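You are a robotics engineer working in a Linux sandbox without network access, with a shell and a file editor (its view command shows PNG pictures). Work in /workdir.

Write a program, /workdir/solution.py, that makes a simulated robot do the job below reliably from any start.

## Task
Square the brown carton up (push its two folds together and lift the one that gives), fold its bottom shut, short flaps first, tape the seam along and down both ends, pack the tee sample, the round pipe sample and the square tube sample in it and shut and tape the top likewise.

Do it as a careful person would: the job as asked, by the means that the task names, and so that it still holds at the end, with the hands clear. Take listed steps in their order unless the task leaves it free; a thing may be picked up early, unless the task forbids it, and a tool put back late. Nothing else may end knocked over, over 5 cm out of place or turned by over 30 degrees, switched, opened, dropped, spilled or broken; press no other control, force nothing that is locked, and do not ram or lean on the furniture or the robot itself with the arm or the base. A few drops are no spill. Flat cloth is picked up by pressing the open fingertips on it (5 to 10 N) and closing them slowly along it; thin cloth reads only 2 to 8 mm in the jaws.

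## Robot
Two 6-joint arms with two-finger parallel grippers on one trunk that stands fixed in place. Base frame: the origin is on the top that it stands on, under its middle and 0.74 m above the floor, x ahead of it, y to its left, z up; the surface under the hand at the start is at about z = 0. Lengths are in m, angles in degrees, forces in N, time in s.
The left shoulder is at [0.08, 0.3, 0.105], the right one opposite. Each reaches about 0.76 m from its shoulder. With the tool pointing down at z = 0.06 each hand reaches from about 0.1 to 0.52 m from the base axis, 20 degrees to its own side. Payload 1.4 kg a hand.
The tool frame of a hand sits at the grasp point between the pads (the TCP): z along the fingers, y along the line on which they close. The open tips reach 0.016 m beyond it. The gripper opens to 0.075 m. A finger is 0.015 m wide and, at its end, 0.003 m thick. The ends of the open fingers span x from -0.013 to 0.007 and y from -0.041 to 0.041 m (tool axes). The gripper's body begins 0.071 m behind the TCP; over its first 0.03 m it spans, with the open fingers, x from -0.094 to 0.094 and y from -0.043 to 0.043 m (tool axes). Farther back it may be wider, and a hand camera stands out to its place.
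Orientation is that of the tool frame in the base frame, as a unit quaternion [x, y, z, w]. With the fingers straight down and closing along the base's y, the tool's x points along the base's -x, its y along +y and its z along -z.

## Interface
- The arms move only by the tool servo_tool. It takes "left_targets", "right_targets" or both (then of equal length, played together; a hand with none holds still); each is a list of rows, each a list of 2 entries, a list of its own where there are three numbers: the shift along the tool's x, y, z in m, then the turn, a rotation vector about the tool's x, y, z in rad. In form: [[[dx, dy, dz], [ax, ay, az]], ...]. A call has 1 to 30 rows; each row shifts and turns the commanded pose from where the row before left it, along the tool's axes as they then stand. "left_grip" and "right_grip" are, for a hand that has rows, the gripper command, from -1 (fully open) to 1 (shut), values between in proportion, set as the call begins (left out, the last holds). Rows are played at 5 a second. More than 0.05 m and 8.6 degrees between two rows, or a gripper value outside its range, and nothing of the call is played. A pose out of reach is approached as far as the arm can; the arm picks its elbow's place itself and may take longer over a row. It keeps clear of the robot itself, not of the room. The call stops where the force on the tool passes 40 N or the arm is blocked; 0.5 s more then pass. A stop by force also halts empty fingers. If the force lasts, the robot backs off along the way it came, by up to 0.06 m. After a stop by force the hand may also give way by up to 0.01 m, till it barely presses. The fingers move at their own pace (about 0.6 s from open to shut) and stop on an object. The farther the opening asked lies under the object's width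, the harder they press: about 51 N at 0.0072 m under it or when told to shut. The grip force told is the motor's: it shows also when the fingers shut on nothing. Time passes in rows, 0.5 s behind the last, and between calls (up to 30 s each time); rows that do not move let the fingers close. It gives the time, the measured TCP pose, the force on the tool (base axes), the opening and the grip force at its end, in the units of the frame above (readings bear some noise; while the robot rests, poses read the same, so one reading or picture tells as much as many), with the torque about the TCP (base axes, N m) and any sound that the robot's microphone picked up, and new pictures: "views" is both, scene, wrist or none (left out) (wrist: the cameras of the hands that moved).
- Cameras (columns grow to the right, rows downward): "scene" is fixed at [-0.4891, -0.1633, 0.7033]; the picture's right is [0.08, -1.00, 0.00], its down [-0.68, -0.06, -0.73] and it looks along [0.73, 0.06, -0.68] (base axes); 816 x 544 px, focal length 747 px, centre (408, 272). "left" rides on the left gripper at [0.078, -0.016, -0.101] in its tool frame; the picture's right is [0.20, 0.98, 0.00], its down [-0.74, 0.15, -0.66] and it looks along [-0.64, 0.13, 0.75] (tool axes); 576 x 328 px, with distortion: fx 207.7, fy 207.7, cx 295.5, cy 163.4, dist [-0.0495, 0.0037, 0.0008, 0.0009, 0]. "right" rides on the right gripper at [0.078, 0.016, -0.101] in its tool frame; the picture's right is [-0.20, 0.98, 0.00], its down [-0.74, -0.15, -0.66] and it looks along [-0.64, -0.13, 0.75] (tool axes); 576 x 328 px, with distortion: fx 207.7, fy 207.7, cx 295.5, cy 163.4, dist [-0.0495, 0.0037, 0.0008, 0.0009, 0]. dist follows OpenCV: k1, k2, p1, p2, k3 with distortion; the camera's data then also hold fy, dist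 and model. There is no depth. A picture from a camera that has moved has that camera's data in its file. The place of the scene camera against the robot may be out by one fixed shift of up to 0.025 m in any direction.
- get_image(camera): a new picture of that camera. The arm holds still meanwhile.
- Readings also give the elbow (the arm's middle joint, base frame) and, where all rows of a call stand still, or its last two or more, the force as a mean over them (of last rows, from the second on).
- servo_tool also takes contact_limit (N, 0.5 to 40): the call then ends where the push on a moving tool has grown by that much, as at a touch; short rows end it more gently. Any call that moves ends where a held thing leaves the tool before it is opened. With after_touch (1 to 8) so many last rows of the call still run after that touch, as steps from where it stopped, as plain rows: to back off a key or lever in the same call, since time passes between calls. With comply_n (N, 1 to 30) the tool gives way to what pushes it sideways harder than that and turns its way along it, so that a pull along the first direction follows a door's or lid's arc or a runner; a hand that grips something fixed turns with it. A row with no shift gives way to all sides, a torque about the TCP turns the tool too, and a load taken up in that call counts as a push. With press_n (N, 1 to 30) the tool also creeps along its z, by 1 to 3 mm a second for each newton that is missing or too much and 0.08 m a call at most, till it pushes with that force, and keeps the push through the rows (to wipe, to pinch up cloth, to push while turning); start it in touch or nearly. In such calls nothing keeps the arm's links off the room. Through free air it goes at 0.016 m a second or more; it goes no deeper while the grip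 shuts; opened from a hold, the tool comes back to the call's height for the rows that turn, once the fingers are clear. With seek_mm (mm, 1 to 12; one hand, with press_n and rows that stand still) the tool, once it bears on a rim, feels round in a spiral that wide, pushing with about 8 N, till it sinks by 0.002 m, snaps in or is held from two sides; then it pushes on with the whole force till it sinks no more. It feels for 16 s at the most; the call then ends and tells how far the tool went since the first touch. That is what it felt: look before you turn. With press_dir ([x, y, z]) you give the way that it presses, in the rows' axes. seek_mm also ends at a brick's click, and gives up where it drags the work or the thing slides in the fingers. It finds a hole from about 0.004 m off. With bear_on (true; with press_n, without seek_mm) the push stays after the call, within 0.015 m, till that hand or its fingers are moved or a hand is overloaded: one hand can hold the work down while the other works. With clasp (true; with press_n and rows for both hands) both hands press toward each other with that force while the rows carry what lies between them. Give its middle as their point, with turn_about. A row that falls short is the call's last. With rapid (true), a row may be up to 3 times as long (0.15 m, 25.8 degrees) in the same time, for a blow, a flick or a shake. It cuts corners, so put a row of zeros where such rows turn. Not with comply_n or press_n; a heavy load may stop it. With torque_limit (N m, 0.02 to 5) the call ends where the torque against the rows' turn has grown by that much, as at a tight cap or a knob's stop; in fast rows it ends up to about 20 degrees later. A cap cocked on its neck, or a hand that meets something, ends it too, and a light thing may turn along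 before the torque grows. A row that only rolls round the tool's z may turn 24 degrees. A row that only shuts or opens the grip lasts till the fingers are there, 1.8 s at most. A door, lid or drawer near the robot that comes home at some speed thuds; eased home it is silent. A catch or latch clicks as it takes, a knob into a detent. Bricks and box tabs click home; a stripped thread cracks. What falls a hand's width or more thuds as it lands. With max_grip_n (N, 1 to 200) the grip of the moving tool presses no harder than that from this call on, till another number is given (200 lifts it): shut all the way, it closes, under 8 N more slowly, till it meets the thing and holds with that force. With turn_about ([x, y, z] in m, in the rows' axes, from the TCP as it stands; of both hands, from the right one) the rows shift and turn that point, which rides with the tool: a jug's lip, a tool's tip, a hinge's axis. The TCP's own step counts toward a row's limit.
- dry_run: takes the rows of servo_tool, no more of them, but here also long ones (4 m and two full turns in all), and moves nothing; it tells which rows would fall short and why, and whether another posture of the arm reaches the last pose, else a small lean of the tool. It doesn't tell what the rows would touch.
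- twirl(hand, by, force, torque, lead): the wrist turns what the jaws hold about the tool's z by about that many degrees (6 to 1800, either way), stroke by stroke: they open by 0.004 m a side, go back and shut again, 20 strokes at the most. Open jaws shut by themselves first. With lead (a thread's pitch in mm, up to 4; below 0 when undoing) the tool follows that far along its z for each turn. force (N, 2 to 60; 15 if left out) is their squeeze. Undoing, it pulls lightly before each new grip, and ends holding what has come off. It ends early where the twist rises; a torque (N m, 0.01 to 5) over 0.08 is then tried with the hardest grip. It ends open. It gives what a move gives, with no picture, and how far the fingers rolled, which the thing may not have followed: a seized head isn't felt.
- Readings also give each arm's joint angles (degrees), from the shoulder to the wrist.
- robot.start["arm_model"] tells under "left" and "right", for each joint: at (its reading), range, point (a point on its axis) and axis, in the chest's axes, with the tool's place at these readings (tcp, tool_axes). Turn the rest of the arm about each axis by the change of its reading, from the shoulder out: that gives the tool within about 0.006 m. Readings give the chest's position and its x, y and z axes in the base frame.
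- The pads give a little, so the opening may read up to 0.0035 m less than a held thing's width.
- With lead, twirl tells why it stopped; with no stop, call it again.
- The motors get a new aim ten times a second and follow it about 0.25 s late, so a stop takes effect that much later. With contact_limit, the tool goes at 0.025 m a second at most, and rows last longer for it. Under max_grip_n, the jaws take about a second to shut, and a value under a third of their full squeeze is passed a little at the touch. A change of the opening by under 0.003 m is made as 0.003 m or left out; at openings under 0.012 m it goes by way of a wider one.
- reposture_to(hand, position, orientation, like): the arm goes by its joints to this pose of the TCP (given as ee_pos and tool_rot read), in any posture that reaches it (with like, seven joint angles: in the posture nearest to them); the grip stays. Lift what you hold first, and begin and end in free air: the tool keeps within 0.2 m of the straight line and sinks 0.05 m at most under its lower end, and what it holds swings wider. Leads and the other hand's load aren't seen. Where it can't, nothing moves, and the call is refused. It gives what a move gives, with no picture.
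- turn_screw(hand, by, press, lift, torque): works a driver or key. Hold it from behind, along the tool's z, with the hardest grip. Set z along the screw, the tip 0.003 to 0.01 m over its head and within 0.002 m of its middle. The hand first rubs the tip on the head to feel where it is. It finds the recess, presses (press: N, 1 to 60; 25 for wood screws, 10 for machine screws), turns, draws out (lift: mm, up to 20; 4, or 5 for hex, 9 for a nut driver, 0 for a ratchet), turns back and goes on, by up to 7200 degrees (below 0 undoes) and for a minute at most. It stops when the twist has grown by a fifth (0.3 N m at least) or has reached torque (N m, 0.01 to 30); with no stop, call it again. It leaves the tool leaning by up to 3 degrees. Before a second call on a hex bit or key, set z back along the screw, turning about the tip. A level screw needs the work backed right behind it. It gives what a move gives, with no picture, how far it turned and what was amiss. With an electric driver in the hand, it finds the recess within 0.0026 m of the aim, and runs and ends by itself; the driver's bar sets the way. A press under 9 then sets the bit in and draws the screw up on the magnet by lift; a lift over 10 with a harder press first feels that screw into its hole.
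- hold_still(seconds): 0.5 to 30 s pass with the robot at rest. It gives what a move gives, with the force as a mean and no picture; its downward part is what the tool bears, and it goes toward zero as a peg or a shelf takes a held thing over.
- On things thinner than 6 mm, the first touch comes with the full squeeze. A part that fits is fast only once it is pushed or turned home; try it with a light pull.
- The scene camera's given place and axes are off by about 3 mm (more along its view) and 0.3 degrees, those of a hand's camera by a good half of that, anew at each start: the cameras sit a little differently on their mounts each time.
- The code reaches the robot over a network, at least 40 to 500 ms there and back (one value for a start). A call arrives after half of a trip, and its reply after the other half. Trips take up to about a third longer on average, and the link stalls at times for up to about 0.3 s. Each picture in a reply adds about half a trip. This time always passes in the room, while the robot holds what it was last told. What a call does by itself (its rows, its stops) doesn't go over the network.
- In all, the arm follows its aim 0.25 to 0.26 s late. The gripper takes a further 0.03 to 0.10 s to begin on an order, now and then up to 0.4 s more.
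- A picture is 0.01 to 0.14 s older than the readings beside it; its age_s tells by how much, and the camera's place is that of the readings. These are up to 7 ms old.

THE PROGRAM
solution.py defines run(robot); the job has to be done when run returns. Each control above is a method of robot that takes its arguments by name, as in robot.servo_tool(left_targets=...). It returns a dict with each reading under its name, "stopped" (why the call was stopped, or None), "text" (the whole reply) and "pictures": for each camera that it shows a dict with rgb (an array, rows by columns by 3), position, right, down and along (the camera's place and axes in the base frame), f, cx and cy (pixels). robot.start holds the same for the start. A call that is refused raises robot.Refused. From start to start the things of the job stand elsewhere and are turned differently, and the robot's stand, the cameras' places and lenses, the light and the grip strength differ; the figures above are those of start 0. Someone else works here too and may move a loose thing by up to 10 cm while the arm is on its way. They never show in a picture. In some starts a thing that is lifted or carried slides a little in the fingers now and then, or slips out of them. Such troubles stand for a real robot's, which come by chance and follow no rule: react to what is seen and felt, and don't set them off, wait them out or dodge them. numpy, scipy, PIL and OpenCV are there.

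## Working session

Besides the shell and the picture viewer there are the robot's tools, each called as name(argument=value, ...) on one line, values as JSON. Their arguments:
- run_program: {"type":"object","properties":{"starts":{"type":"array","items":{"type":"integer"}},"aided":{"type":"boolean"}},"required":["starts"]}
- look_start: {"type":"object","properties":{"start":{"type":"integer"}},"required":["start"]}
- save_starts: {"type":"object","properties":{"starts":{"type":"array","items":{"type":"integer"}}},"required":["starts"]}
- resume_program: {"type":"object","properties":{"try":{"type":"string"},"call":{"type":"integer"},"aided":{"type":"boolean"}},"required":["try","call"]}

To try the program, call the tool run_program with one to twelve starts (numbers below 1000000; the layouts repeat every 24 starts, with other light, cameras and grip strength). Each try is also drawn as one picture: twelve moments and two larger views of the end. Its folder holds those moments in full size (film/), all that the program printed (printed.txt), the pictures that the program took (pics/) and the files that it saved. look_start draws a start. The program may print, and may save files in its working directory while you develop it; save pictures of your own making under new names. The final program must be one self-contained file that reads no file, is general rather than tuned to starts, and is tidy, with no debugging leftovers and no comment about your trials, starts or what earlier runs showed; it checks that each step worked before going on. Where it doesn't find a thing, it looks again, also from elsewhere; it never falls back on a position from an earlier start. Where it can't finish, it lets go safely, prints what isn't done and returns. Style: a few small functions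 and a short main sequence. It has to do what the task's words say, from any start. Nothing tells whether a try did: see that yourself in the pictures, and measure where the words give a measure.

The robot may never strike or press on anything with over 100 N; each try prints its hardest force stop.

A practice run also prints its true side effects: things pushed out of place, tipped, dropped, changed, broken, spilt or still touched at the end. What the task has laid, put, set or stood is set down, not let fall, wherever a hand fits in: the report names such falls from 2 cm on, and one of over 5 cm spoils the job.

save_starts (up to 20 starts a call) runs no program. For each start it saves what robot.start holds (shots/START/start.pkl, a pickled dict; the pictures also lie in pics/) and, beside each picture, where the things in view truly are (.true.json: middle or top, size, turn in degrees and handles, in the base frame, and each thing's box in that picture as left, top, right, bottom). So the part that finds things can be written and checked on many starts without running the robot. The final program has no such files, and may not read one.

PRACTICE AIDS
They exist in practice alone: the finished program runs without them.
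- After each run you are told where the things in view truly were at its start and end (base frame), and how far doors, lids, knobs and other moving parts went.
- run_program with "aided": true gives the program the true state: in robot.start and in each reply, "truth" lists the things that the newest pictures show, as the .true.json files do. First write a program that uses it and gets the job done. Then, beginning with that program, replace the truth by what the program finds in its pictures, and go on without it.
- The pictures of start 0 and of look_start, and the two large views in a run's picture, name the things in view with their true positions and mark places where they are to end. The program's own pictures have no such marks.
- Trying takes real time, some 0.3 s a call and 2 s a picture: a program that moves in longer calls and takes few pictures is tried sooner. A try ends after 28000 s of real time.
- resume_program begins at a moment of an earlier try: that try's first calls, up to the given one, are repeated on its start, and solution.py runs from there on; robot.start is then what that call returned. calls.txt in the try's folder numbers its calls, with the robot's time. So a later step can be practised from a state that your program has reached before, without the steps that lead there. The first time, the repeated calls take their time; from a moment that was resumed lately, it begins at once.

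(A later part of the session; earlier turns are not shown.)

```bash
cd /workdir && cat src/a_geo.py src/b_see.py
```

```text
"""Square a flat carton up, shut and tape its bottom, pack three samples, shut and tape its top."""
from contextlib import suppress
from copy import copy
from itertools import combinations, product

import cv2
import numpy as np
from scipy.linalg import block_diag
from scipy.spatial import ConvexHull
from scipy.spatial.transform import Rotation

rad, deg, norm = np.radians, np.degrees, np.linalg.norm


class Trouble(Exception):
    """A step did not work."""


class Blocked(Trouble):
    """A hand cannot get where it should; nothing has moved."""


# ---------------------------------------------------------------- geometry (m, degrees, 4x4 poses)

def V(*a):
    return np.stack(np.broadcast_arrays(*a), -1).astype(float)


def unit(v):
    return np.asarray(v, float) / norm(v)


def wrap(a, period=360):
    return (a + period / 2) % period - period / 2


def turn(axis, angle):
    i, j = (axis + 1) % 3, (axis + 2) % 3
    M = np.zeros(np.shape(angle) + (3, 3))
    M[..., axis, axis] = 1
    M[..., i, i] = M[..., j, j] = np.cos(rad(angle))
    M[..., j, i] = np.sin(rad(angle))
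    M[..., i, j] = -M[..., j, i]
    return M


def rx(a):
    return turn(0, a)


def ry(a):
    return turn(1, a)


def rz(a):
    return turn(2, a)


def rot(v):
    return Rotation.from_rotvec(v).as_matrix()


def rotvec(M):
    return Rotation.from_matrix(M).as_rotvec()


def T(p=(0, 0, 0), axes=np.eye(3)):
    M = np.zeros(np.broadcast_shapes(np.shape(p)[:-1], np.shape(axes)[:-2]) + (4, 4))
    M[..., :3, :3], M[..., :3, 3], M[..., 3, 3] = axes, p, 1
    return M


def inv(M):
    return np.linalg.inv(M)


def xf(M, P):
    """Points P, given in the frame (or frames) M, in the outer frame."""
    P = np.asarray(P, float)
    return P @ np.swapaxes(M[..., :3, :3], -1, -2) + (M[..., None, :3, 3] if P.ndim > 1 else M[..., :3, 3])


def shift(M, d):
    return T(d) @ M


def frame(z, x):
    z = unit(z)
    x = unit(np.asarray(x, float) - z * (z @ np.asarray(x, float)))
    return np.stack([x, np.cross(z, x), z], 1)


def flat(x, y, yaw, z=0):
    return T(V(x, y, z), rz(yaw))


def yaw_of(M):
    return deg(np.arctan2(M[1, 0], M[0, 0]))


def lerp(A, B, t):
    return T(A[:3, 3] + (B[:3, 3] - A[:3, 3]) * t, A[:3, :3] @ rot(rotvec(A[:3, :3].T @ B[:3, :3]) * t))


def dist(A, B):
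    return norm(A[:3, 3] - B[:3, 3]), deg(norm(rotvec(A[:3, :3].T @ B[:3, :3])))


def line(A, B, step=.03, angle=7):
    d, a = dist(A, B)
    n = max(1, int(np.ceil(max(d / step, a / angle))))
    return [lerp(A, B, (i + 1) / n) for i in range(n)]


def to_segment(P, A, B):
    d = (B - A)[..., None, :]
    P = P - A[..., None, :]
    t = np.clip((P * d).sum(-1) / (d * d).sum(-1), 0, 1)
    return norm(P - t[..., None] * d, axis=-1)


def solid(M, normals, offsets):
    """A convex obstacle: its outward normals and their offsets."""
    N = np.asarray(normals, float) @ M[:3, :3].T
    return N, np.asarray(offsets, float) + N @ M[:3, 3]


def box(M, lo, hi):
    return solid(M, np.vstack([np.eye(3), -np.eye(3)]), np.r_[hi, -np.asarray(lo)])


def outside(P, radii, solids):
    """How far the balls P stay outside the solids."""
    gaps = [((P @ N.T - d).max(-1) - radii).min(-1) for N, d in solids]
    return np.min(gaps + [np.ones(P.shape[:-2])], 0)


def grid(*axes):
    return np.array(np.meshgrid(*axes), float).reshape(len(axes), -1).T


def optimise(score, middle, span, step, count):
    """The numbers within the span around the middle for which score(*numbers) is highest."""
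    rng = np.random.default_rng(0)
    tries = middle + np.vstack([0 * span, rng.uniform(-1, 1, (count, len(span))) * span])
    for size in (.8, .55, .35, .2, .1, 0):
        best = tries[np.argsort(-score(*tries.T))[:30]]
        tries = np.vstack([best, np.repeat(best, 12, 0) + rng.normal(size=(12 * len(best), len(span))) * step * size])
        tries = np.clip(tries, middle - span, middle + span)
    return tries[0]


def choose(room, usual, span, enough=.025):
    """Numbers near the usual ones for which room(*numbers) is enough, or else as large as can be."""
    usual, span = V(*usual), V(*span)
    return optimise(lambda *x: np.minimum(room(*x), enough) - .008 * norm((V(*x) - usual) / span, axis=-1),
                    usual, span, span / 3, 800)


# ---------------------------------------------------------------- the arms

L, R = 'left', 'right'
OTHER = {L: R, R: L}
BUILT = {L: V(.06, .3, .105), R: V(.06, -.3, .105)}
BASE = dict(BUILT)                              # where the arms stand by the latest pictures
LO = {L: V(-173, -88, 2, -88, -88, -118), R: V(-148, -88, 2, -88, -88, -118)}
HI = {L: V(148, 118, 175, 88, 88, 118), R: V(173, 118, 175, 88, 88, 118)}
UPPER, FORE, BEND, LINK = .264, np.hypot(.245, .06), deg(np.arctan2(.06, .245)), .074
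FLANGE, REACH = ry(90), V(.044, 0, .1663)
STIFF = V(80, 80, 80, 10, 10, 10)               # N m per rad
BIAS = V(3, 3, 3, 12, 12, 6)                    # the most by which a joint's aim is corrected
END = V(.002, 0, .016)                          # the end of the shut fingers
TIP = T(-END)
X, Y, Z = np.eye(3)


def pointing(head, pitch, roll=0):
    """Axes of a tool that points toward head and down by pitch; unrolled, its camera is underneath."""
    return rz(head) @ ry(pitch) @ rx(roll) @ FLANGE


def tip(S, p, *angles):
    """The tool pose that has the fingers' end at p, pointing so, in the frame S."""
    return S @ T(p, pointing(*angles)) @ TIP


def chain(h, q):
    """Tool pose and shoulder, elbow and the two wrist points, for one or many sets of joint angles."""
    q1, q2, q3, q4, q5, q6 = np.moveaxis(q, -1, 0)
    A = rz(q1)
    B = A @ ry(q2 + q3 + q4 - 90)
    s = BASE[h] + A[..., 0] * .02
    e = s + (A @ ry(q2))[..., 2] * UPPER
    w = e + (A @ ry(q2 + q3 - BEND))[..., 2] * FORE
    c = w + B[..., 0] * LINK
    axes = B @ rz(-q5) @ rx(q6) @ FLANGE
    return T(c + axes @ REACH, axes), s, e, w, c


def fk(h, q):
    return chain(h, np.asarray(q, float))[0]


def ik(h, M):
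    """Joint angles for one or many tool poses, and how far they stay within the limits."""
    M = np.asarray(M)
    c = M[..., :3, 3] - M[..., :3, :3] @ REACH - BASE[h]
    q1 = deg(np.arctan2(c[..., 1], c[..., 0]))
    A = rz(-q1) @ M[..., :3, :3] @ FLANGE.T
    q5 = -deg(np.arcsin(np.clip(A[..., 1, 0], -1, 1)))
    pitch = wrap(deg(np.arctan2(-A[..., 2, 0], A[..., 0, 0])) - 60) + 60
    A = rz(q5) @ ry(-pitch) @ A
    radius = np.hypot(c[..., 0], c[..., 1])
    out = radius - .02 - LINK * np.cos(rad(pitch))
    up = c[..., 2] + LINK * np.sin(rad(pitch))
    span = np.hypot(out, up)
    g = np.arccos(np.clip((span ** 2 - UPPER ** 2 - FORE ** 2) / (2 * UPPER * FORE), -1, 1))
    q2 = deg(np.arctan2(out, up) - np.arctan2(FORE * np.sin(g), UPPER + FORE * np.cos(g)))
    q3 = deg(g) + BEND
    q = np.stack([q1, q2, q3, pitch + 90 - q2 - q3, q5, deg(np.arctan2(A[..., 2, 1], A[..., 1, 1]))], -1)
    return q, np.min([np.minimum(q - LO[h], HI[h] - q).min(-1), (UPPER + FORE - span) * 1000, (radius - .05) * 400], 0)


def jacobian(h, q):
    M, s, e, w, c = chain(h, q)
    side = rz(q[..., 0])[..., 1]
    axes, points = (np.stack(np.broadcast_arrays(*rows), -1) for rows in (
        (Z, side, side, side, np.cross(side, c - w) / LINK, M[..., :3, 2]), (BASE[h], s, e, w, c, c)))
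    return np.concatenate([np.cross(axes, M[..., :3, 3:] - points, axis=-2), axes], -2)


def lead(h, q, force, at=END):
    """By how much the joints must be aimed beyond q to exert the force at this point of the tool."""
    force, arm = np.broadcast_arrays(force, fk(h, q)[..., :3, :3] @ at)
    wrench = np.concatenate([force, np.cross(arm, force)], -1)
    return deg((wrench[..., None] * jacobian(h, q)).sum(-2) / STIFF)


def slack(q):
    """How far friction leaves each joint behind its aim. It grows with the weight that the joint bears."""
    out = np.sin(rad(np.cumsum(q[..., 1:4], -1) - (0, BEND, 0)))
    borne = abs(out @ [(0, 1, 0, 0, 0, 0), (0, .53, .65, 0, 0, 0), (0, .15, .2, .45, 0, 0)])
    return V(.36, .2, .3, .85, .82, .8) + borne


def joint_line(h, a, b, pace):
    """Tool poses along a straight line of the joints."""
    probe = fk(h, np.linspace(a, b, 21))
    n = 20 / pace * max(max(d / .04, t / 7.5) for d, t in map(dist, probe, probe[1:]))
    return list(fk(h, np.linspace(a, b, int(n) + 3))[1:])


def hand_balls(h, gap):
    """Centres and radii of balls that fill the hand, the two fingertips first."""
    g, k = gap / 2, .016 if h == R else -.016
    half = [(0, g, .004, .011), (-.018, g + .005, -.04, .026), (-.06, .025, -.074, .035)]
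    return np.array([(x, y * side, z, r) for x, y, z, r in half for side in (1, -1)]
                    + [(.08, k, -.11, .024), (.03, 0, -.1, .02), (-.044, 0, -.14, .04)])


def skim(h, axes, normal):
    """By how many degrees the shut hand stands off a face with this normal that its fingertips touch."""
    k = .016 if h == R else -.016
    corners = np.vstack([grid([.007, -.06], [-.027, .027], [-.052]), grid([-.094], [-.043, .043], [-.065]),
                         grid([.1], [k - .022, k + .022], [-.1])]) - END
    return deg(np.arcsin(((corners / norm(corners, axis=1)[:, None]) @ np.swapaxes(axes, -1, -2) @ normal).min(-1)))


def arm_balls(h, q, hand):
    """Centres and radii of balls that fill the hand (first) and the arm, with shoulder and elbow."""
    M, s, e, w, c = chain(h, q)
    links = [c, w] + [e + (w - e) * t for t in np.arange(0, 1, .17)] + [s + (e - s) * t for t in (.2, .45, .7)]
    P = np.concatenate([xf(M, hand[:, :3]), np.stack(links, -2)], -2)
    return P, np.r_[hand[:, 3], .042, .042, [.035] * 9], s, e


def stand():
    """Ends and radii of the camera post and of the feet of the arms."""
    return {'foot': (0 * Z, .055 * Z, .048), 'pole': (.1 * Z, V(-.195, 0, .6), .035),
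            **{h: (p - .105 * Z, p - .015 * Z, .065) for h, p in BASE.items()}}


def off_stand(P, radii):
    return {k: to_segment(P, a, b) - r - radii for k, (a, b, r) in stand().items()}

# ---------------------------------------------------------------- seeing

BENCH, CARD, ORANGE, RED, GREEN, PLAIN = range(6)

# How far the readings may be off: for each arm its joints, its foot and its camera, then the scene camera's pose.
DOUBT = V(*[.6, .7, 1.1, 3, 2.2, 3, .002, .002, .005, .002, .002, .003] * 2, .013, .013, .013, .3, .3, .3)
SLOT = {L: 0, R: 12, 'scene': 24}


class View:
    """A picture, sorted into colours, with what of the robot stands in it."""

    def __init__(self, name, picture, hand=None, joints=None):
        self.name, self.lens, self.hand, self.joints = name, picture, hand, joints
        axes = np.stack([picture[k] for k in ('right', 'down', 'along')], 1)
        self.read = self.pose = T(picture['position'], Rotation.from_matrix(axes).as_matrix())
        self.rgb = np.float32(picture['rgb'])
        self.robot, self.screens = np.full(self.rgb.shape[:2], 9, np.float32), []

    def logs(self, blur):
        return np.log(cv2.GaussianBlur(self.rgb, (0, 0), blur) + 6).transpose(2, 0, 1)

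    def white_balance(self):
        """How much of the bench before the robot the picture shows, and gains that give it its usual blue."""
        P = grid(np.arange(.2, .55, .005), np.arange(-.5, .1, .005), [0])
        r, g, b = (self.at(channel, self.pixels(P[~self.hidden(P)])) for channel in self.logs(1.5))
        bench = (r - b < min(np.percentile(np.r_[r - b, 0], 15) + .15, -.15)) & (r - b > -.75)
        if not bench.any():
            return 0, np.ones(3)
        return bench.sum() / len(P), np.exp(V(-.2 - np.median((r - g)[bench]), 0, .17 - np.median((b - g)[bench])))

    def sort(self, gains):
        self.rgb *= gains
        r, g, b = self.logs(.8)
        tests = (np.minimum(g - r, g - b) > .25, r - b < -.19, r - g > np.maximum(.35, 2.2 * (g - b)), r - b > .74,
                 r - b > .27)
        self.colour = np.select(tests, [GREEN, BENCH, RED, ORANGE, CARD], PLAIN).astype(np.uint8)

    def camera(self, fix):
        """Where the camera truly is, if the readings are off by fix."""
        own = fix[SLOT[self.name]:]
        if self.name == 'scene':
            return shift(self.read, own[:3]) @ T(axes=rot(rad(own[3:6])))
        hand = shift(fk(self.name, self.joints + own[:6]), BUILT[self.name] + own[6:9] - BASE[self.name])
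        return hand @ inv(self.hand) @ self.read @ T(own[9:12])

    def mask(self, balls, gap):
        """Notes how far off the robot is in each pixel; a hand's own fingers count as 0."""
        eye, A = self.pose[:3, 3], rad(np.arange(0, 360, 30))
        for *centre, radius in sorted(balls.tolist(), key=lambda ball: -norm(ball[:3] - eye)):
            if xf(inv(self.pose), centre)[2] > radius:
                ring = xf(T(centre, frame(centre - eye, self.pose[:3, 0])), V(np.cos(A), np.sin(A), 0) * radius)
                cv2.fillConvexPoly(self.robot, np.int32(self.pixels(ring)), norm(centre - eye) - radius / 2)
        for part in hand_hulls(gap) if self.name in BASE else ():
            corners = cv2.convexHull(np.int32(self.pixels(xf(self.hand, part), self.read)))
            cv2.polylines(cv2.fillConvexPoly(self.robot, corners, 0), [corners], True, 0, 9)

    def pixels(self, P, pose=None):
        P, lens = xf(inv(self.pose if pose is None else pose), P), self.lens
        x, y = np.moveaxis(np.clip(P[..., :2] / np.maximum(P[..., 2:], 1e-4), -2.2, 2.2), -1, 0)
        k1, k2, p1, p2, k3 = lens.get('dist', np.zeros(5))
        s = x * x + y * y
        k = 1 + s * (k1 + s * (k2 + s * k3))
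        x, y = x * k + 2 * p1 * x * y + p2 * (s + 2 * x * x), y * k + p1 * (s + 2 * y * y) + 2 * p2 * x * y
        return np.stack([lens['f'] * x + lens['cx'] - .5, lens.get('fy', lens['f']) * y + lens['cy'] - .5], -1)

    def at(self, image, uv, beyond=0):
        u, v = np.moveaxis(np.int32(np.round(uv)), -1, 0)
        within = (u >= 0) & (u < image.shape[1]) & (v >= 0) & (v < image.shape[0])
        return np.where(within, image[v * within, u * within], beyond)

    def hidden(self, P):
        """Which points lie outside the picture, behind the robot or behind one of the solids that screen them."""
        eye = self.pose[:3, 3]
        behind = [entry(*screen, eye, P - eye) < 1 for screen in self.screens]
        return np.any(behind + [self.at(self.robot, self.pixels(P)) < norm(P - eye, axis=-1)], 0)


def entry(normals, offsets, eye, rays):
    """After what part of their length the rays enter a solid."""
    room, slope = offsets - normals @ eye, rays @ normals.T + 1e-12
    enter = np.where(slope < 0, room / slope, 0).max(-1)
    return np.where(enter < np.where(slope > 0, room / slope, np.inf).min(-1), enter, np.inf)


def hand_hulls(gap):
    g = gap / 2
    finger = np.array([(.007, g, .016), (-.003, g + .003, .016), (.007, g + .008, -.008), (.007, g, -.07),
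                       (.007, g + .028, -.05), (-.06, g + .028, -.055), (-.06, g, -.055), (-.06, g + .028, -.08)])
    return finger, finger * (1, -1, 1), grid((-.09, -.005), (-.044, .044), (-.068, -.11))


class Shape:
    """A prism of one colour, with points along its edges."""

    def __init__(self, outline, z0, z1, colour, step):
        A, self.colour = np.array(outline, float), colour
        B = np.roll(A, -1, 0)
        out = (B - A)[:, ::-1] * (1, -1) / norm(B - A, axis=1)[:, None]
        self.normals = np.vstack([np.c_[out, np.zeros(len(A))], Z, -Z])
        self.offsets = np.r_[(out * A).sum(1), z1, -z0]
        edges = [(V(*a, z), V(*b, z)) for a, b in zip(A, B) for z in (z0, z1)] + [(V(*a, z0), V(*a, z1)) for a in A]
        marks = [(a + (b - a) * (i + .5) / n, unit(b - a))
                 for a, b in edges for n in [round(norm(b - a) / step + .1)] for i in range(n)]
        self.points, self.ways = np.swapaxes(marks, 0, 1)


def block(lo, hi, colour, step=.012):
    return Shape([lo[:2], (hi[0], lo[1]), hi[:2], (lo[0], hi[1])], lo[2], hi[2], colour, step)


def drum(x, y, radius, z0, z1, colour, sides=24):
    A = rad(np.arange(sides) * 360 / sides)
    return Shape(np.c_[x + radius * np.cos(A), y + radius * np.sin(A)], z0, z1, colour, 7 * radius / sides)


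def marks(shapes, poses):
    return np.concatenate([xf(M, s.points) for s, M in zip(shapes, np.moveaxis(poses, -3, 0))], -2)


def cast(shapes, poses, eye, P):
    """Colour of the first shape on the way from the eye through each point (-1: none), and how far off it is."""
    depth = np.array([entry(*solid(M, s.normals, s.offsets), eye, P - eye) for s, M in zip(shapes, poses)])
    first = depth.min(0)
    return np.where(first < np.inf, V(*[s.colour for s in shapes])[depth.argmin(0)], -1), first


def outline(view, shapes, poses):
    """The marks that lie on a visible border of colours: numbers, inner colours and outward ways in the picture."""
    P, eye = marks(shapes, poses), view.pose[:3, 3]
    ways = np.concatenate([s.ways @ M[:3, :3].T for s, M in zip(shapes, poses)])
    mine = np.concatenate([[s.colour] * len(s.points) for s in shapes])
    side = np.cross(P - eye, ways)
    side *= (norm(P - eye, axis=1) / view.lens['f'] / (norm(side, axis=1) + 1e-9))[:, None]
    colour, depth = cast(shapes, poses, eye, P + V(-3, -.2, .2, 3)[:, None, None] * side)
    same, here = colour == mine, abs(depth - 1) < .008 / norm(P - eye, axis=1)
    sign = (same[0] & same[1] & here[1] & ~same[2] & ~same[3]) * 1 - (same[3] & same[2] & here[2] & ~same[1] & ~same[0])
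    keep = np.flatnonzero(sign)
    keep = keep[~view.hidden(P[keep])]
    uv = view.pixels(P[keep])
    along = view.pixels(P[keep] + ways[keep] * 1e-3) - uv
    out = along[:, ::-1] * (1, -1) / (norm(along, axis=1)[:, None] + 1e-9)
    out *= np.sign(((view.pixels(P[keep] + side[keep] * sign[keep, None]) - uv) * out).sum(1))[:, None]
    return keep, mine[keep], uv, out


def borders(view, uv, out, mine, reach):
    """How far along the outward ways the colours end, and where they clearly do."""
    t = np.arange(-reach - 5, reach + 6)
    spots = uv[:, None] + t[:, None] * out[:, None]
    inside = (view.at(view.colour, spots, 99) == mine[:, None]) * 1.
    inside[view.at(view.robot, spots) == 0] = .5
    step = sum(np.roll(inside, k, 1) - np.roll(inside, -k, 1) for k in (1, 2, 3, 4))[:, 5:-5]
    i = (step - abs(t[5:-5]) / reach).argmax(1)
    spots = np.float32(uv[:, None] + (t[5 + i, None] + np.arange(-3, 4))[..., None] * out[:, None])
    rgb = cv2.remap(view.rgb, spots, None, cv2.INTER_LINEAR)
    rgb = rgb - .7 * rgb.mean(-1, keepdims=True)
    drop = (rgb[:, 0] - rgb[:, -1])[:, None]
    share = np.clip(((rgb - rgb[:, -1:]) * drop).sum(-1) / ((drop * drop).sum(-1) + 1), 0, 1)
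    return t[5 + i] + share.sum(1) - 3.2, step.max(1) >= 3


def refine(views, shapes, place, x, spread, play):
    """Fits the numbers x, known to within their spread (a covariance), to the outlines in the views.

    place(x) gives the poses of the shapes and of the cameras; play is how far off the outlines may be at first.
    Gives x, its spread and the share of outline met."""
    prior, start, x = inv(spread), x, x.copy()
    for stage in np.geomspace(play, .0015, int(3 * np.log(play / .0015))):
        poses, cameras = place(x)
        found = []
        for view, view.pose in zip(views, cameras):
            keep, mine, uv, out = outline(view, shapes, poses)
            if len(keep):
                reach = int(4 + stage * view.lens['f'] / norm(poses[0][:3, 3] - view.pose[:3, 3]))
                off, clear = borders(view, uv, out, mine, reach)
                found.append((view, keep, out, (uv * out).sum(1) + off, clear, reach))
        if not found:
            return start, spread, 0

        def misses(x):
            poses, cameras = place(x)
            P = marks(shapes, poses)
            return np.concatenate([(view.pixels(P[keep], cameras[views.index(view)]) * out).sum(1) - seen
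                                   for view, keep, out, seen, _, _ in found])

        clear = np.concatenate([f[4] for f in found])
        width = np.concatenate([np.full(len(f[1]), f[5] / 2 - .8) for f in found])
        miss, steps = misses(x), np.sqrt(np.diag(spread)) * 1e-3
        J = np.array([(misses(x + d) - miss) / d.max() for d in np.diag(steps)]).T
        change = np.zeros(len(x))
        for _ in range(6):
            weight = clear / (1 + ((miss + J @ change) / width) ** 2) ** 2 / 4
            known = J.T @ (J * weight[:, None]) + prior
            change = -np.linalg.solve(known, J.T @ (weight * miss) + prior @ (x - start))
        x += change
    return x, inv(known), (clear & (abs(miss + J @ change) < 2)).sum() / (len(miss) + 10)


def suit(views, probes, poses):
    """How well the colours in the views suit a thing at each of the poses. A probe is points and a score per colour."""
    total = np.zeros(len(poses))
    for view in views:
        for points, scores in probes:
            P = xf(poses, points)
            uv = view.pixels(P)
            free = view.at(view.robot, uv) > norm(P - view.pose[:3, 3], axis=-1)
            total += (V(*scores)[view.at(view.colour, uv)] * free).mean(1)
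    return total
```

```bash
cd /workdir && cat src/c_bot.py
```

```text
# ---------------------------------------------------------------- moving

NOTHING = np.zeros((0, 4))


def jaws(gap):
    return 1 - gap / .0375


class Bot:
    """Moves the two soft arms, allowing for their friction, their misreadings and the forces that they are to exert."""

    def __init__(self, robot):
        self.robot, self.now = robot, robot.start
        BASE.update(BUILT)
        self.fix, self.tints, ties = 0 * DOUBT, {}, np.diag(DOUBT)
        for h in BASE:                                   # the misreadings cancel where the hands begin
            i = SLOT[h]
            ties[i + 6:i + 9, i:i + 6] = -jacobian(h, self.read_joints(h))[:3] * rad(DOUBT[i:i + 6])
        self.doubt = ties @ ties.T
        self.sent = {h: self.reading(h) for h in BASE}   # as commanded
        self.goal = {h: self.pose(h) for h in BASE}      # as meant
        self.side = {h: np.zeros(6) for h in BASE}       # which way each joint went last
        self.bias = {h: np.zeros((2, 6)) for h in BASE}  # corrections to each joint's aim, and to its slack
        self.push = {h: [] for h in BASE}                # (force, its point in the tool frame)
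        self.borne = {h: [] for h in BASE}               # likewise, for the weight of what the hand holds
        self.load = dict.fromkeys(BASE, NOTHING)         # balls that fill what the hand holds
        self.solids = {}

    def call(self, control, **args):
        try:
            reply = getattr(self.robot, control)(**args)
        except self.robot.Refused as why:
            raise Trouble(f'refused: {why}')
        if control not in ('get_image', 'dry_run'):
            self.now = reply
        return reply

    def reading(self, h):
        return T(self.now[h + '_ee_pos'], Rotation.from_quat(self.now[h + '_tool_rot']).as_matrix())

    def offsets(self, h):
        return self.fix[SLOT[h]:][:6]

    def read_joints(self, h):
        return ik(h, shift(self.reading(h), BASE[h] - BUILT[h]))[0]

    def joints(self, h):
        return self.read_joints(h) + self.offsets(h)

    def pose(self, h):
        return fk(h, self.joints(h))

    def gap(self, h):
        return self.now[h + '_finger_gap']

    def view(self, name, picture):
        view = View(name, picture, *((self.reading(name), self.read_joints(name)) if name in BASE else ()))
        view.pose = view.camera(self.fix)
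        balls = [[(*p, r + .006) for p in np.linspace(a, b, 16)] for a, b, r in stand().values()]
        balls.append([(-.2, 0, .64, .09)])
        for h in BASE:
            P, r, _, _ = self.balls(h, self.joints(h))
            balls.append(np.c_[P, r + .012][np.r_[9:len(r) - 11, -9:0] if h == name else slice(None)])
        view.mask(np.vstack(balls), self.gap(name) if name in BASE else 0)
        known = self.tints.get(name, (.1, self.tints.get('scene', (0, 1))[1]))
        self.tints[name] = max(known, view.white_balance(), key=lambda tint: tint[0])
        view.sort(self.tints[name][1])
        return view

    def look(self, *cameras):
        return [self.view(c, self.call('get_image', camera=c)['pictures'][c]) for c in cameras or SLOT]

    def align(self, views):
        for view in views:
            view.pose = view.camera(self.fix)

    def correct(self, fix, doubt):
        """Takes over a better guess at the misreadings."""
        for h in BASE:
            q = ik(h, self.goal[h])[0] + fix[SLOT[h]:][:6] - self.offsets(h)
            BASE[h] = BUILT[h] + fix[SLOT[h] + 6:][:3]
            self.goal[h] = fk(h, q)
        self.fix, self.doubt = fix, doubt + np.diag(DOUBT ** 2) * .001

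    def leads(self, h, path):
        """Joint angles along the path, and how far beyond them to aim against friction and for the hand's push."""
        joints, margin = ik(h, [self.goal[h]] + path)
        if margin[1:].min() < -2:
            raise Blocked(f'the {h} hand cannot reach there')
        sides = [self.side[h]]
        for step in np.diff(joints, axis=0):
            sides.append(np.clip(sides[-1] + step / .2, -1, 1))
        self.side[h], q, (bias, more) = sides[-1], joints[1:], self.bias[h]
        return q, (slack(q) + more) * sides[1:] + bias + sum(lead(h, q, *p) for p in self.push[h] + self.borne[h])

    def rows(self, aims):
        """The arguments that take the hands through these poses."""
        return {h + '_targets': [[D[:3, 3].tolist(), rotvec(D[:3, :3]).tolist()]
                                 for D in inv([self.sent[h], *poses[:-1]]) @ poses] for h, poses in aims.items()}

    def aims(self, paths):
        """What to command for the paths, leading them by less where the robot would not allow it."""
        plan = {h: self.leads(h, path) for h, path in paths.items()}
        roomy = min(self.own_room(h, q + ahead).min() for h, (q, ahead) in plan.items()) > .015
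        for share in (1, .85, .7, .5, .3):
            aims = {h: shift(fk(h, np.clip(q + ahead * share - self.offsets(h), LO[h], HI[h])), BUILT[h] - BASE[h])
                    for h, (q, ahead) in plan.items()}
            some = {h: poses[::-1 - len(poses) // 30][::-1] for h, poses in aims.items()}
            if roomy or 'short by' not in self.call('dry_run', **self.rows(some))['text']:
                return aims
        raise Blocked('the arms would meet the robot')

    def play(self, paths, grips=()):
        """Plays a list of poses for one hand or both."""
        n = max(map(len, paths.values()))
        aims = self.aims({h: list(p) + [p[-1]] * (n - len(p)) for h, p in paths.items()})
        poses = {h: [self.sent[h]] for h in paths}
        for i in range(n):
            k = max(len(line(poses[h][-1], aims[h][i], .048, 8.3)) for h in paths)
            for h, done in poses.items():
                done += [lerp(done[-1], aims[h][i], (j + 1) / k) for j in range(k)]
        self.goal.update({h: path[-1] for h, path in paths.items()})
        for i in range(1, len(poses[h]), 30):
            part = {h: poses[h][i:i + 30] for h in paths}
            reply = self.call('servo_tool', **self.rows(part), **{h + '_grip': g for h, g in dict(grips).items()})
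            self.sent.update({h: part[h][-1] for h in paths})
            if reply['stopped'] or 'approached as far' in reply['text']:
                for h in paths:
                    self.resume(h)
                raise Trouble(f"a move was stopped: {reply['stopped']}")

    def resume(self, h):
        """Starts afresh from where the hand is, after a call that ended early."""
        self.relax(h)
        self.sent[h], self.goal[h] = self.reading(h), self.pose(h)
        self.call('reposture_to', hand=h, position=self.now[h + '_ee_pos'], orientation=self.now[h + '_tool_rot'])

    def move(self, h, goal, step=.03, wait=0, grip=None):
        self.play({h: line(self.goal[h], goal, step) + [goal] * wait}, {} if grip is None else {h: grip})

    def moves(self, goals, step=.03):
        self.play({h: line(self.goal[h], goal, step) for h, goal in goals.items()})

    def nudge(self, h, d, step=.03):
        self.move(h, shift(self.goal[h], d), step)

    def hold(self, rows=3):
        """Both hands stay, with whatever push they have been given."""
        self.play({h: [self.goal[h]] * rows for h in BASE})

    def grip(self, h, value):
        self.move(h, self.goal[h], wait=3, grip=value)

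    def press(self, h, force, at=END):
        self.push[h] = [(force, at)]
        self.move(h, self.goal[h], wait=2)

    def lag(self, h):
        return ik(h, self.goal[h])[0] - self.joints(h)

    def settle(self, *hands):
        """Takes out what is left between the goals and the readings."""
        for _ in range(3):
            hands = [h for h in hands if (V(*dist(self.pose(h), self.goal[h])) > (.0012, 1)).any()]
            for h in hands:
                lag = self.lag(h) * (abs(self.lag(h)) > .12)
                self.bias[h] += .4 * lag * (np.ones(6), self.side[h])
                self.side[h] = np.where(lag, np.sign(lag), self.side[h])
            if hands:
                self.play({h: [self.goal[h]] for h in hands})

    def follow(self, paths, within=.005, tries=4):
        """Plays the paths against some load, and pushes on till these hands have got to their ends."""
        rest = {h: [self.goal[h]] for h in BASE if self.push[h]}
        for _ in range(tries):
            self.play({**rest, **paths})
            for h in paths:
                self.bias[h][0] = np.clip(self.bias[h][0] + .7 * self.lag(h), -BIAS, BIAS)
            if all(dist(self.pose(h), self.goal[h])[0] < within for h in paths):
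                return True
            paths = {h: [self.goal[h]] for h in paths}
        return False

    def relax(self, *hands):
        for h in hands:
            self.push[h], self.bias[h] = [], np.zeros((2, 6))

    def touch(self, h, goal, early=.008, far=.02):
        """Creeps to the goal and on until something holds the hand back; gives the pose there."""
        way = unit(goal[:3, 3] - self.goal[h][:3, 3])
        self.move(h, shift(goal, -way * early), .008)
        least = np.inf
        for _ in range(int((early + far) / .004) + 1):
            lag = (self.goal[h] - self.pose(h))[:3, 3] @ way
            least = min(least, lag)
            if lag - least > .005:
                break
            self.nudge(h, way * .004, .002)
        return self.pose(h)

    def balls(self, h, q, gap=None):
        return arm_balls(h, q, np.vstack([hand_balls(h, self.gap(h) if gap is None else gap), self.load[h]]))

    def obstacles(self, skip=()):
        return [part for name, parts in self.solids.items() if name not in skip for part in parts]

    def apart(self, h, q, others, gap=None):
        """How far the arm stays from the other one at any of these poses of its hand."""
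        P, r, _, _ = self.balls(h, q, gap)
        Q, t, _, _ = self.balls(OTHER[h], ik(OTHER[h], others)[0], gap)
        return (norm(P[..., None, None, :] - Q, axis=-1) - r[:, None, None] - t).min((-1, -2, -3)) - .015

    def own_room(self, h, q, gap=None, alone=False):
        """How far the arm stays from the robot itself at one or many sets of joint angles."""
        P, r, s, e = self.balls(h, q, gap)
        fixed = off_stand(P, r)
        own = np.minimum(fixed.pop(h), to_segment(P, s, e) - .039 - r)[..., :-11]
        gaps = [g.min(-1) for g in fixed.values()] + [own.min(-1) - .005]
        return np.min(gaps if alone else gaps + [self.apart(h, q, [self.goal[OTHER[h]]], gap)], 0)

    def room(self, h, q, skip=(), gap=None, more=(), tips=0):
        """How much room the arm has all round; tips is added to that of the fingertips and under what they hold."""
        P, r, _, _ = self.balls(h, q, gap)
        r[:2] -= tips
        things = outside(P, r, self.obstacles(skip) + list(more))
        r[9:-11] -= 2 * tips
        return np.min([self.own_room(h, q, gap, 'arm' in skip), things, (P[..., 2] - r).min(-1) + .008], 0)

    def fit(self, h, poses, skip=(), gap=0, more=(), force=None):
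        """How well the arm fits at all of these tool poses, also while it exerts the force: above 0 where it does."""
        q, margin = ik(h, np.stack(np.broadcast_arrays(*poses), -3))
        gaps = [(margin - 3) / 400, self.room(h, q, skip, gap, more, .03)]
        if force is not None:
            q = q + lead(h, q, force[..., None, :])
            gaps += [self.own_room(h, q, gap, True) + .01, (np.minimum(q - LO[h], HI[h] - q).min(-1) + 3) / 400]
        return np.min(gaps, 0).min(-1)

    def route(self, h, a, z, gap):
        """Joint angles to pass on a free way from a to z."""
        ends = [(self.room(h, q, gap=gap), fk(h, q)[:3, 3]) for q in (a, z)]

        def free(u, v, need):
            q = np.linspace(u, v, 30)
            M, _, _, _, c = chain(h, q)
            for room, p in ends:
                need = np.minimum(need, room - .003 + .2 * norm(M[..., :3, 3] - p, axis=-1))
            outward = ((c - BASE[h]) * rz(q[..., 0])[..., 0]).sum(-1)
            return ((self.room(h, q, gap=gap) > need) & (outward > .045) & (q[..., 2] > min(21, a[2], z[2]) - 1)).all(0)

        if free(a, z, .03):
            return [z]
        rng, weight = np.random.default_rng(0), V(1.5, 1.5, 1, .6, .5, .4)
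        for need, spread in ((.035, .8), (.03, 1.3), (.022, 1), (.015, 1.5), (.008, 1), (.002, .6)):
            via = a + (z - a) * rng.choice([0, .3, .5, .7, 1], (1500, 1))
            via += (rng.normal(size=via.shape) * 22 + V(0, -12, -6, 0, 0, 0)) * spread * rng.uniform(.2, 1, (1500, 1))
            via = np.clip(via, LO[h] + 8, HI[h] - 8)
            via = via[self.room(h, via, gap=gap) > need][:250]
            first, last = via[free(via * 0 + a, via, need)], via[free(via, via * 0 + z, need)]
            u, v = np.repeat(first, len(last), 0), np.tile(last, (len(first), 1))
            cost = sum(norm(d * weight, axis=-1) for d in (u - a, v - u, z - v))
            for batch in np.array_split(np.argsort(cost)[:600], 6) if len(cost) > 5 else ():
                good = batch[free(u[batch], v[batch], need)]
                if len(good):
                    return [u[good[0]], v[good[0]], z]
        raise Blocked(f'no free way for the {h} hand')

    def back_off(self, h):
        """Moves the hand a little in the way that gives it most room."""
        ways = grid(*[(-1, 0, 1)] * 3)
        poses = shift(self.goal[h], ways / norm(ways, axis=1).clip(1)[:, None] * V(.008, .016, .03)[:, None, None])
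        q, margin = ik(h, poses)
        room = np.minimum(self.room(h, q), np.where(margin < min(3, margin[0, 13] - .5), -1, 1))
        self.move(h, poses[-1, (room.sum(0) + .002 * ways[:, 2]).argmax()], .012)

    def travel(self, h, goal, gap=None):
        """Goes to the goal by a way that keeps clear of everything known."""
        z, margin = ik(h, goal)
        if margin < 0:
            raise Blocked(f'the {h} hand cannot reach there')
        for _ in range(2):
            if self.room(h, ik(h, self.goal[h])[0]) < 0 and dist(self.goal[h], goal)[0] > .03:
                self.back_off(h)
        way = [ik(h, self.goal[h])[0]]
        way += self.route(h, way[0], z, gap)
        self.bias[h] *= 0
        pace = 1 / (1 + sum(norm(force) for force, _ in self.borne[h]) / 4)
        path = [M for u, v in zip(way, way[1:]) for M in joint_line(h, u, v, pace)] + [goal]
        if gap is None or abs(gap - self.gap(h)) < .003:
            return self.play({h: path})
        self.play({h: path[:3]})
        self.play({h: path[2:]}, {h: jaws(gap)})

    def peer(self, h, target, way, distance=.3, roll=0):
        """Brings the hand's camera to look at the target, about along the way."""
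        k = .016 if h == R else -.016

        def pose(head, pitch, roll, d, aside):
            A = pointing(head, pitch, roll)
            ray = (A @ rx(aside)) @ unit((-.39, -k * 8, .91))
            return T(target - ray * d[..., None] - A @ V(.078, k, -.101), A), ray

        def room(*x):
            M, ray = pose(*x)
            q = ik(h, M)[0]
            compact = np.minimum(q[:, 2] - 35, 150 - q[:, 2]) / 400
            return np.minimum(self.fit(h, [M], gap=None), compact).clip(max=.04) + .07 * (ray @ unit(way) - 1)

        head = deg(np.arctan2(*(target - BASE[h])[1::-1]))
        x = choose(room, (head, 60, roll, distance, 0), (120, 70, 120, .08, 32), .04)
        self.travel(h, pose(*x)[0], None if len(self.load[h]) else 0)
```

```bash
cd /workdir && cat src/d_things.py src/e_survey.py
```

```text
# ---------------------------------------------------------------- the things

LONG, SHORT, FLAP, WALL = .11, .075, .075, .004     # half sides within the carton, a flap's length, the card
LYING, BOTTOM_UP, UPRIGHT = 0, .127, .053           # the height of the middle of the walls
SHUT = V(94, 90, 94, 90)
HINGE = V(.0465, .0505, .0465, .0505)               # from the middle of the walls to the hinge of each flap


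class Grasp:
    """Jaws that open so far and shut to this width, in the frame S on a thing.

    The hand may vary its place along S, its head, its pitch and its roll by the span."""

    def __init__(self, S, pitch, span, width, opening, aside=0):
        self.S, self.usual, self.span = S, (0, 0, pitch, 0), span
        self.width, self.opening, self.aside = width, opening, aside

    def pose(self, along, head, pitch, roll):
        return self.S @ T(V(along, 0, 0), pointing(head, pitch, roll)) @ T(Y * self.aside)


class Thing:
    """Something on the bench at x (place, turn and what else may vary), with shapes, their poses and colour probes.

    A probe is a set of points with a score each for bench, card, orange, red, green and plain."""
    spread, span, parts = V(.02, .02, 8), V(.13, .13, 30), T()[None]
    home = None                                     # where it was before the robot moved it
    contrast = 1                                    # how much of its outline stands out

    def __init__(self, *x):
        self.x = V(*x)

    @property
    def pose(self):
        return flat(*self.x[:3])

    def poses(self, x):
        return np.broadcast_to(flat(*x) @ self.parts, (len(self.shapes), 4, 4))

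    def solids(self, x):
        return [solid(M, s.normals, s.offsets) for s, M in zip(self.shapes, self.poses(x))]


class Leaflet(Thing):
    name, contrast, parts = 'leaflet', .58, T([(0, -.0965, 0), (0, 0, 0)], rx(V(-26.8, 0)))
    shapes = [block((-.21, 0, 0), (.21, .001, .297), PLAIN, .02),
              block((-.21, -.096, 0), (.21, .096, .001), PLAIN, .02)]
    probes = [(xf(parts[0], grid(np.linspace(-.2, .2, 9), [0], np.linspace(.008, .285, 7))), (-2, .5, .5, 0, -1, .5)),
              (xf(parts[0], grid([-.15, -.05, .05, .15], [0], [.05, .07, .17, .19])), (-1, .8, .8, 0, -1, -.4)),
              (xf(parts[0], grid(np.linspace(-.2, .2, 9), [0], [.008])), (-1, -.5, -1, -1, -1, .4)),
              (grid(np.linspace(-.24, .24, 11), [-.112], [0]), (.7, .3, 0, 0, 0, -.7)),
              (grid([-.235, .235], [-.1, -.08], [0]), (.5, .2, 0, 0, 0, -.5))]

    def solids(self, x):
        return [solid(flat(*x), [X, -X, Z, (0, -.893, .451), (0, .977, .214), -Y], [.21, .21, .266, .087, .094, .097])]


class Gun(Thing):
    name = 'tape gun'
    shapes = [drum(.038, .01, .053, .005, .053, ORANGE), drum(.038, .01, .037, .005, .055, RED),
              block((-.153, -.028, .015), (-.028, -.006, .043), RED, .008)]
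    probes = [(grid(np.linspace(-.145, -.04, 8), [-.017], [.035]), (-.5, -.5, 0, 1, -.5, -.3)),
              (grid([.02, .056], [-.008, .028], [.055]), (-.3, -.3, 0, .6, -.3, -.2)),
              (rz(np.arange(0, 360, 45))[:, :, 0] * .045 + (.038, .01, .052), (-.4, 0, .6, 0, -.4, -.2))]

    balls = np.array([(.141, -.05, .029, .028), (.093, -.021, .029, .03), (.038, .01, .029, .058)]
                     + [(x, -.017, .029, .022) for x in (-.04, -.075, -.11, -.14)])
    weight, span = 4.2, V(.13, .13, 60)

    def solids(self, x):
        return [box(flat(*x), (-.154, -.03, 0), (0, 0, .045)), box(flat(*x), (-.02, -.063, 0), (.154, .063, .058))]

    def grasps(self, upright):
        return [Grasp(T((-.062, -.018, .023), rz(175)), 80, (.008, 1, 15, 28), .022, .06)]


class Carton(Thing):
    """x goes on with the angle of its walls and those of its upper flaps. It lies as long as its height is 0."""
    name, height, lower = 'carton', LYING, np.zeros(4)
    spread = V(.02, .02, 8, 6, 2, 2, 2, 2)
    shapes = ([block((0, -w, -h), (WALL, w, h), CARD) for w, h in zip((SHORT, LONG) * 2, HINGE)]
              + [block((-WALL / 2, WALL - w, 0), (WALL / 2, w - WALL, FLAP), CARD) for w in (SHORT, LONG) * 4])

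    def but(self, pose=None, angle=None, upper=None, **others):
        """A guess at the carton after a change."""
        guess = copy(self)
        guess.x = np.r_[self.x[:3] if pose is None else (*pose[:2, 3], yaw_of(pose)),
                        self.x[3] if angle is None else angle, self.x[4:] if upper is None else upper]
        vars(guess).update(others)
        return guess

    def poses(self, x):
        """Poses of the walls (facing +x, +y, -x, -y), their upper flaps and their lower flaps."""
        side = rz(-x[3])[:, 0] * SHORT
        middle = T(Z * self.height) if self.height else T(ry(-x[3])[:, 0] * SHORT + Z * WALL, rx(-90))
        walls = flat(*x[:3]) @ middle @ T([X * LONG, -side, -X * LONG, side], rz(V(90 - x[3], 90, 270 - x[3], 270)))
        return np.concatenate([walls] + [walls @ T(axes=rx(a)) @ T(V(WALL / 2, 0, HINGE), ry(-bent))
                                         for a, bent in ((0, x[4:]), (180, self.lower))])

    @property
    def probes(self):
        P = marks(self.shapes, self.poses(np.r_[0, 0, 0, self.x[3:]]))
        middle, half = (P.max(0) + P.min(0)) / 2, (P.max(0) - P.min(0)) / 2
        rim = grid(*[np.linspace(-1, 1, 7)] * 2, [0])
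        return [(middle + (P[::len(P) // 70] - middle) * .9, (-1.5, 1, 1, 0, -.5, -.5)),
                (rim[abs(rim).max(1) == 1] * (half + .012) + middle * (1, 1, 0), (.3, -.3, 0, 0, 0, 0))]


class Sample(Thing):
    """A grey piece of metal; half is half its size, and width is what the jaws hold of it."""
    spread, span, weight = V(.015, .015, 15), V(.13, .13, 90), 1

    @property
    def probes(self):
        ring = grid(*[np.linspace(-1, 1, 5)] * 2, [0])
        P = marks(self.shapes, self.poses(np.zeros(3)))
        return [(P[::3] * .8 + Z * .003, (-1, -1, -1, -1, -1, 1)),
                (ring[abs(ring).max(1) == 1] * (self.half + .007), (.5, 0, 0, 0, 0, -.5))]

    @property
    def balls(self):
        return V(V(-1, 0, 1) * (self.half[0] - self.half[1]), 0, self.half[2], self.half[1] + .004)

    def solids(self, x):
        return [box(flat(*x), self.half * (-1, -1, 0), self.half * (1, 1, 2))]

    def grasps(self, upright):
        z, span = (self.half[2] * 2 - .003, (.001, 1, 7, 3)) if upright else (self.half[2] + .007, (.018, 28, 55, 12))
        return [Grasp(T(Z * z, rz(head)), 90, span, self.width, self.width + .04) for head in (0, 180)]


class Tee(Sample):
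    name, half, width = 'tee sample', V(.04, .024, .018), .005
    shapes = [block((-.04, -.024, 0), (.04, .024, .005), PLAIN, .006),
              block((-.04, -.0025, 0), (.04, .0025, .036), PLAIN, .006)]


class Pipe(Sample):
    name, half = 'round pipe sample', V(.024, .024, .019)
    shapes = [drum(0, 0, .024, 0, .038, PLAIN)]

    def grasps(self, upright):
        """Upright, it is taken by its wall."""
        z, *way = (.036, (.0001, 90, 7, 3), .006, .024, .022) if upright else (.026, (.0001, 90, 55, 12), .048, .075)
        return [Grasp(T(Z * z, rz(head - self.x[2])), 90, *way) for head in (0, 180)]


class Tube(Sample):
    name, half, width = 'square tube sample', V(.045, .015, .015), .03
    shapes = [block((-.045, -.015, 0), (.045, .015, .03), PLAIN, .006)]


class Held(Thing):
    """A thing in a hand that is at a known pose; x is by how much it has slipped and turned there."""
    spread = V(.004, .004, .004, 2.5, 6, 2.5)

    def __init__(self, hand, thing, hold):
        super().__init__(*np.zeros(6))
        self.hand, self.shapes, self.hold = hand, thing.shapes, hold

    def slipped(self, x):
        return T(x[:3], rot(rad(x[3:]))) @ self.hold

    def poses(self, x):
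        return np.broadcast_to(self.hand @ self.slipped(x), (len(self.shapes), 4, 4))


def locate(b, thing, views, x, play):
    """Fits the thing's numbers and the robot's misreadings together; gives the share of outline met first."""
    n, strain = len(x), np.zeros(len(DOUBT))
    for h, pushes in b.push.items():
        strain[SLOT[h]:][:9] = sum(norm(force) for force, _ in pushes + b.borne[h]) / 15
    doubt = b.doubt + np.diag(DOUBT * strain) ** 2
    for view in views:
        view.screens = [] if isinstance(thing, (Carton, Leaflet)) else b.solids.get('carton', [])
    x, spread, share = refine(views, thing.shapes, lambda x: (thing.poses(x[:n]), [v.camera(x[n:]) for v in views]),
                              np.r_[x, b.fix], block_diag(np.diag(thing.spread ** 2), doubt), play)
    return share, x[:n], x[n:], spread[n:, n:]


def seek(b, thing, views, span, play):
    """The best fit for the thing within the span around where it was last."""
    fit = locate(b, thing, views, thing.x, play)
    if fit[0] > .7 * thing.contrast and (dist(thing.pose, flat(*fit[1][:3]))[0] < .015 or fit[0] > .7):
        return fit
    b.align(views)
    span, step, probes = V(*span), np.minimum(V(*span) / 4, (.025, .025, 12)), thing.probes
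    x = optimise(lambda *x: suit(views, probes, flat(*x)), thing.x[:3], span, step, int(np.prod(1 + 2 * span / step)))
    return max(fit, locate(b, thing, views, np.r_[x, thing.x[3:]], play), key=lambda fit: fit[0])


def note(b, thing):
    b.solids[thing.name] = thing.solids(thing.x)


def find(b, guesses, views, span=None, play=.02, least=.3):
    """Gives that guess at a thing which the views bear out best, and notes where it is. None if they show none."""
    fits = [(seek(b, guess, views, span or guess.span, play), guess) for guess in guesses]
    (share, x, fix, doubt), thing = max(fits, key=lambda fit: fit[0][0])
    if share < least * thing.contrast:
        return None
    thing.x, thing.share = x, share
    note(b, thing)
    if share > .7 and not b.held and not any(b.push.values()):
        b.correct(fix, doubt)
    return thing


# ---------------------------------------------------------------- getting to know the bench

CELLS = grid(np.arange(-.2, 1, .005), np.arange(-1, .6, .005), [0]).reshape(-1, 240, 3)


class Job(Bot):
    """The robot together with what it knows of the things."""

    def __init__(self, robot):
        super().__init__(robot)
        self.leaflet, self.gun = Leaflet(.45, -.05, -60), Gun(.35, -.4, 0)
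        self.carton, self.samples = Carton(.2, -.1, -70, 2, 0, 0, 0, 0), {}
        self.first, self.held = self.joints(L), None     # held: a thing and its pose in the right hand
        self.bare = np.zeros(CELLS.shape[:2], bool)      # the cells that were seen as bare bench


def glance(b, h, target, slant=.6, distance=.3, roll=0):
    """A picture of the target, from above and from the arm's own side."""
    b.peer(h, target, unit((target - BASE[h]) * (1, 1, 0)) * slant - Z, distance, roll)
    return b.look(h)


def chart(b, views):
    """Notes where the bench is bare, and takes its far edge behind the leaflet for a wall."""
    b.align(views)
    blue = np.max([v.at(np.subtract(*v.logs(1)[::-2]), v.pixels(CELLS)) * ~v.hidden(CELLS) for v in views], 0)
    b.bare = blue > .19
    broad = cv2.morphologyEx(np.uint8(blue > .28), cv2.MORPH_OPEN, np.ones((9, 9))) > 0
    if broad.sum() > 400:
        normals = rz(b.leaflet.x[2] + np.arange(-25, 26))[:, :, 1]
        far = np.percentile(CELLS[broad] @ normals.T, 99.8, axis=0)
        i = np.argmin(far - normals @ b.leaflet.pose[:3, 3])
        P, r, _, _ = b.balls(L, b.first)
        hull = ConvexHull(CELLS[broad, :2]).equations
        b.bench = solid(T(), np.c_[hull[:, :2], 0 * hull[:, 2]], -hull[:, 2])
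        b.solids['wall'] = [solid(T(), [-normals[i]], [-max(far[i] - .03, (P @ normals[i] + r).max() + .002)])]


def covered(view, things):
    """The pixels in which these things stand."""
    image = np.zeros(view.colour.shape, np.uint8)
    for thing in things:
        for shape, M in zip(thing.shapes, thing.poses(thing.x)):
            corners = cv2.convexHull(np.int32(view.pixels(xf(M, shape.points))))
            cv2.polylines(cv2.fillConvexPoly(image, corners, 1), [corners], True, 1, 7)
    return image > 0


def small_things(b, views):
    """Places where something as large as a sample stands on the open bench and belongs to nothing known."""
    P = CELLS + Z * .018
    seen = np.array([~v.hidden(P) & ~v.at(covered(v, (b.leaflet, b.gun, b.carton)), v.pixels(P), True) for v in views])
    full = seen & [v.at(v.colour, v.pixels(P)) != BENCH for v in views]
    known = outside(CELLS[..., None, :] + Z * .002, .008, b.obstacles(['clutter', 'others', 'wall'])) < 0
    known |= np.min(list(off_stand(CELLS, .05).values()), 0) < 0
    known |= outside(CELLS[..., None, :], -.025, b.solids['wall']) < 0
    ring = np.float32(abs(norm(grid(*[np.arange(-14, 15)] * 2), axis=1) - 12.5) < 2).reshape(29, 29)
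    rough = cv2.filter2D(np.float32(~b.bare & ~known), -1, ring / ring.sum())
    score = cv2.blur(np.float32(full.sum(0) / (seen.sum(0) + .5) * ~known), (7, 7)) - 2 * rough
    score[known | (outside(CELLS[..., None, :], 0, [b.bench]) > -.03) | (norm(CELLS - BASE[R], axis=-1) > .9)] = 0
    score[cv2.blur(np.float32(b.bare), (9, 9)) > .97] = 0
    places = []
    while score.max() > .3 and len(places) < 10:
        places.append(CELLS.reshape(-1, 3)[score.argmax()])
        score[norm(CELLS - places[-1], axis=-1) < .065] = 0
    return places


def identify(b, p, views):
    """Each kind of sample fitted to the thing at p, in the three views that show it from nearest."""
    views = sorted(views, key=lambda view: norm(view.pose[:3, 3] - p) + view.hidden(p[None] + Z * .018)[0])[:3]
    kinds = [kind(*p[:2], 0) for kind in (Tee, Pipe, Tube)]
    for kind in kinds:
        kind.share, kind.x, _, _ = seek(b, kind, views, (.04, .04, 90), .006)
    return kinds


def match(fits):
    """The three samples that fit best, each at a place of its own."""
    choices = [trio for trio in product(*zip(*fits))
               if all(norm(s.x[:2] - t.x[:2]) > .035 for s, t in combinations(trio, 2))]
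    return max(choices, key=lambda trio: sum(sample.share for sample in trio), default=[])


def find_samples(b, views):
    """Looks closely at each small thing on the bench, till the three samples are known."""
    def sure(least):
        return sum(sample.share > least for sample in match(fits)) == 3

    tried, fits = [], []
    for spot in ((.6, -.25), (.45, -.55), (.65, -.45), (.35, -.15), (.25, -.6)):
        with suppress(Blocked):
            views = views + glance(b, R, V(*spot, 0), .5)
        chart(b, views)
        for p in small_things(b, views):
            if not sure(.62) and all(norm(p - q) > .03 for q in tried):
                tried.append(p)
                with suppress(Blocked):
                    views = views + glance(b, R, p + Z * .02, .5, .22)
                fits.append(identify(b, p, views))
        if sure(.55):
            break
    for sample in match(fits):
        if sample.share > .45:
            b.samples[sample.name] = sample
            note(b, sample)
    b.solids['others'] = [box(T(p), (-.03, -.03, 0), (.03, .03, .03)) for p in small_things(b, views)
                          if outside(p[None] + Z * .002, .05, b.obstacles(['clutter'])) > 0]


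def survey(b):
    """Finds the things, and from their pictures learns how far the robot's readings are off."""
    views = [b.view(name, b.robot.start['pictures'][name]) for name in ('scene', R, L)]
    find(b, [b.leaflet], views, (.3, .45, 90), .03)
    chart(b, views)
    b.solids.update(clutter=[solid(T(), [Z], [.06])], leaflet=Thing.solids(b.leaflet, b.leaflet.x))
    for h in BASE:
        b.travel(h, fk(h, np.r_[b.joints(h)[0], -22, 88, 75, 0, 0]))
    b.solids['clutter'] += [(N, d + .015) for N, d in b.leaflet.solids(b.leaflet.x)]
    views += glance(b, L, V(.2, 0, 0)) + glance(b, R, V(.3, -.25, 0), .2) + b.look('scene')
    find(b, [b.carton], views, (.3, .35, 90), .1)
    find(b, [b.leaflet], views, (.1, .1, 20), .03)
    middle = xf(b.carton.pose, X * .075)
    for slant, roll in ((.8, -70), (.5, 70)):
        views += glance(b, L, middle, slant, .3, roll) + glance(b, R, middle + X * .08, slant - .3, .3, roll)
    views += glance(b, R, V(.4, -.5, 0))
    find(b, [b.carton], views[6:], (.3, .35, 90), .04)
    find(b, [b.gun], views, (.35, .4, 180))
    find(b, [b.leaflet], views[3:], (.1, .1, 20))
    find_samples(b, views)
    del b.solids['clutter']
    missing = {kind.name for kind in (Carton, Gun, Tee, Pipe, Tube)} - set(b.solids)
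    if missing:
        raise Trouble('not found: ' + ', '.join(sorted(missing)))
```

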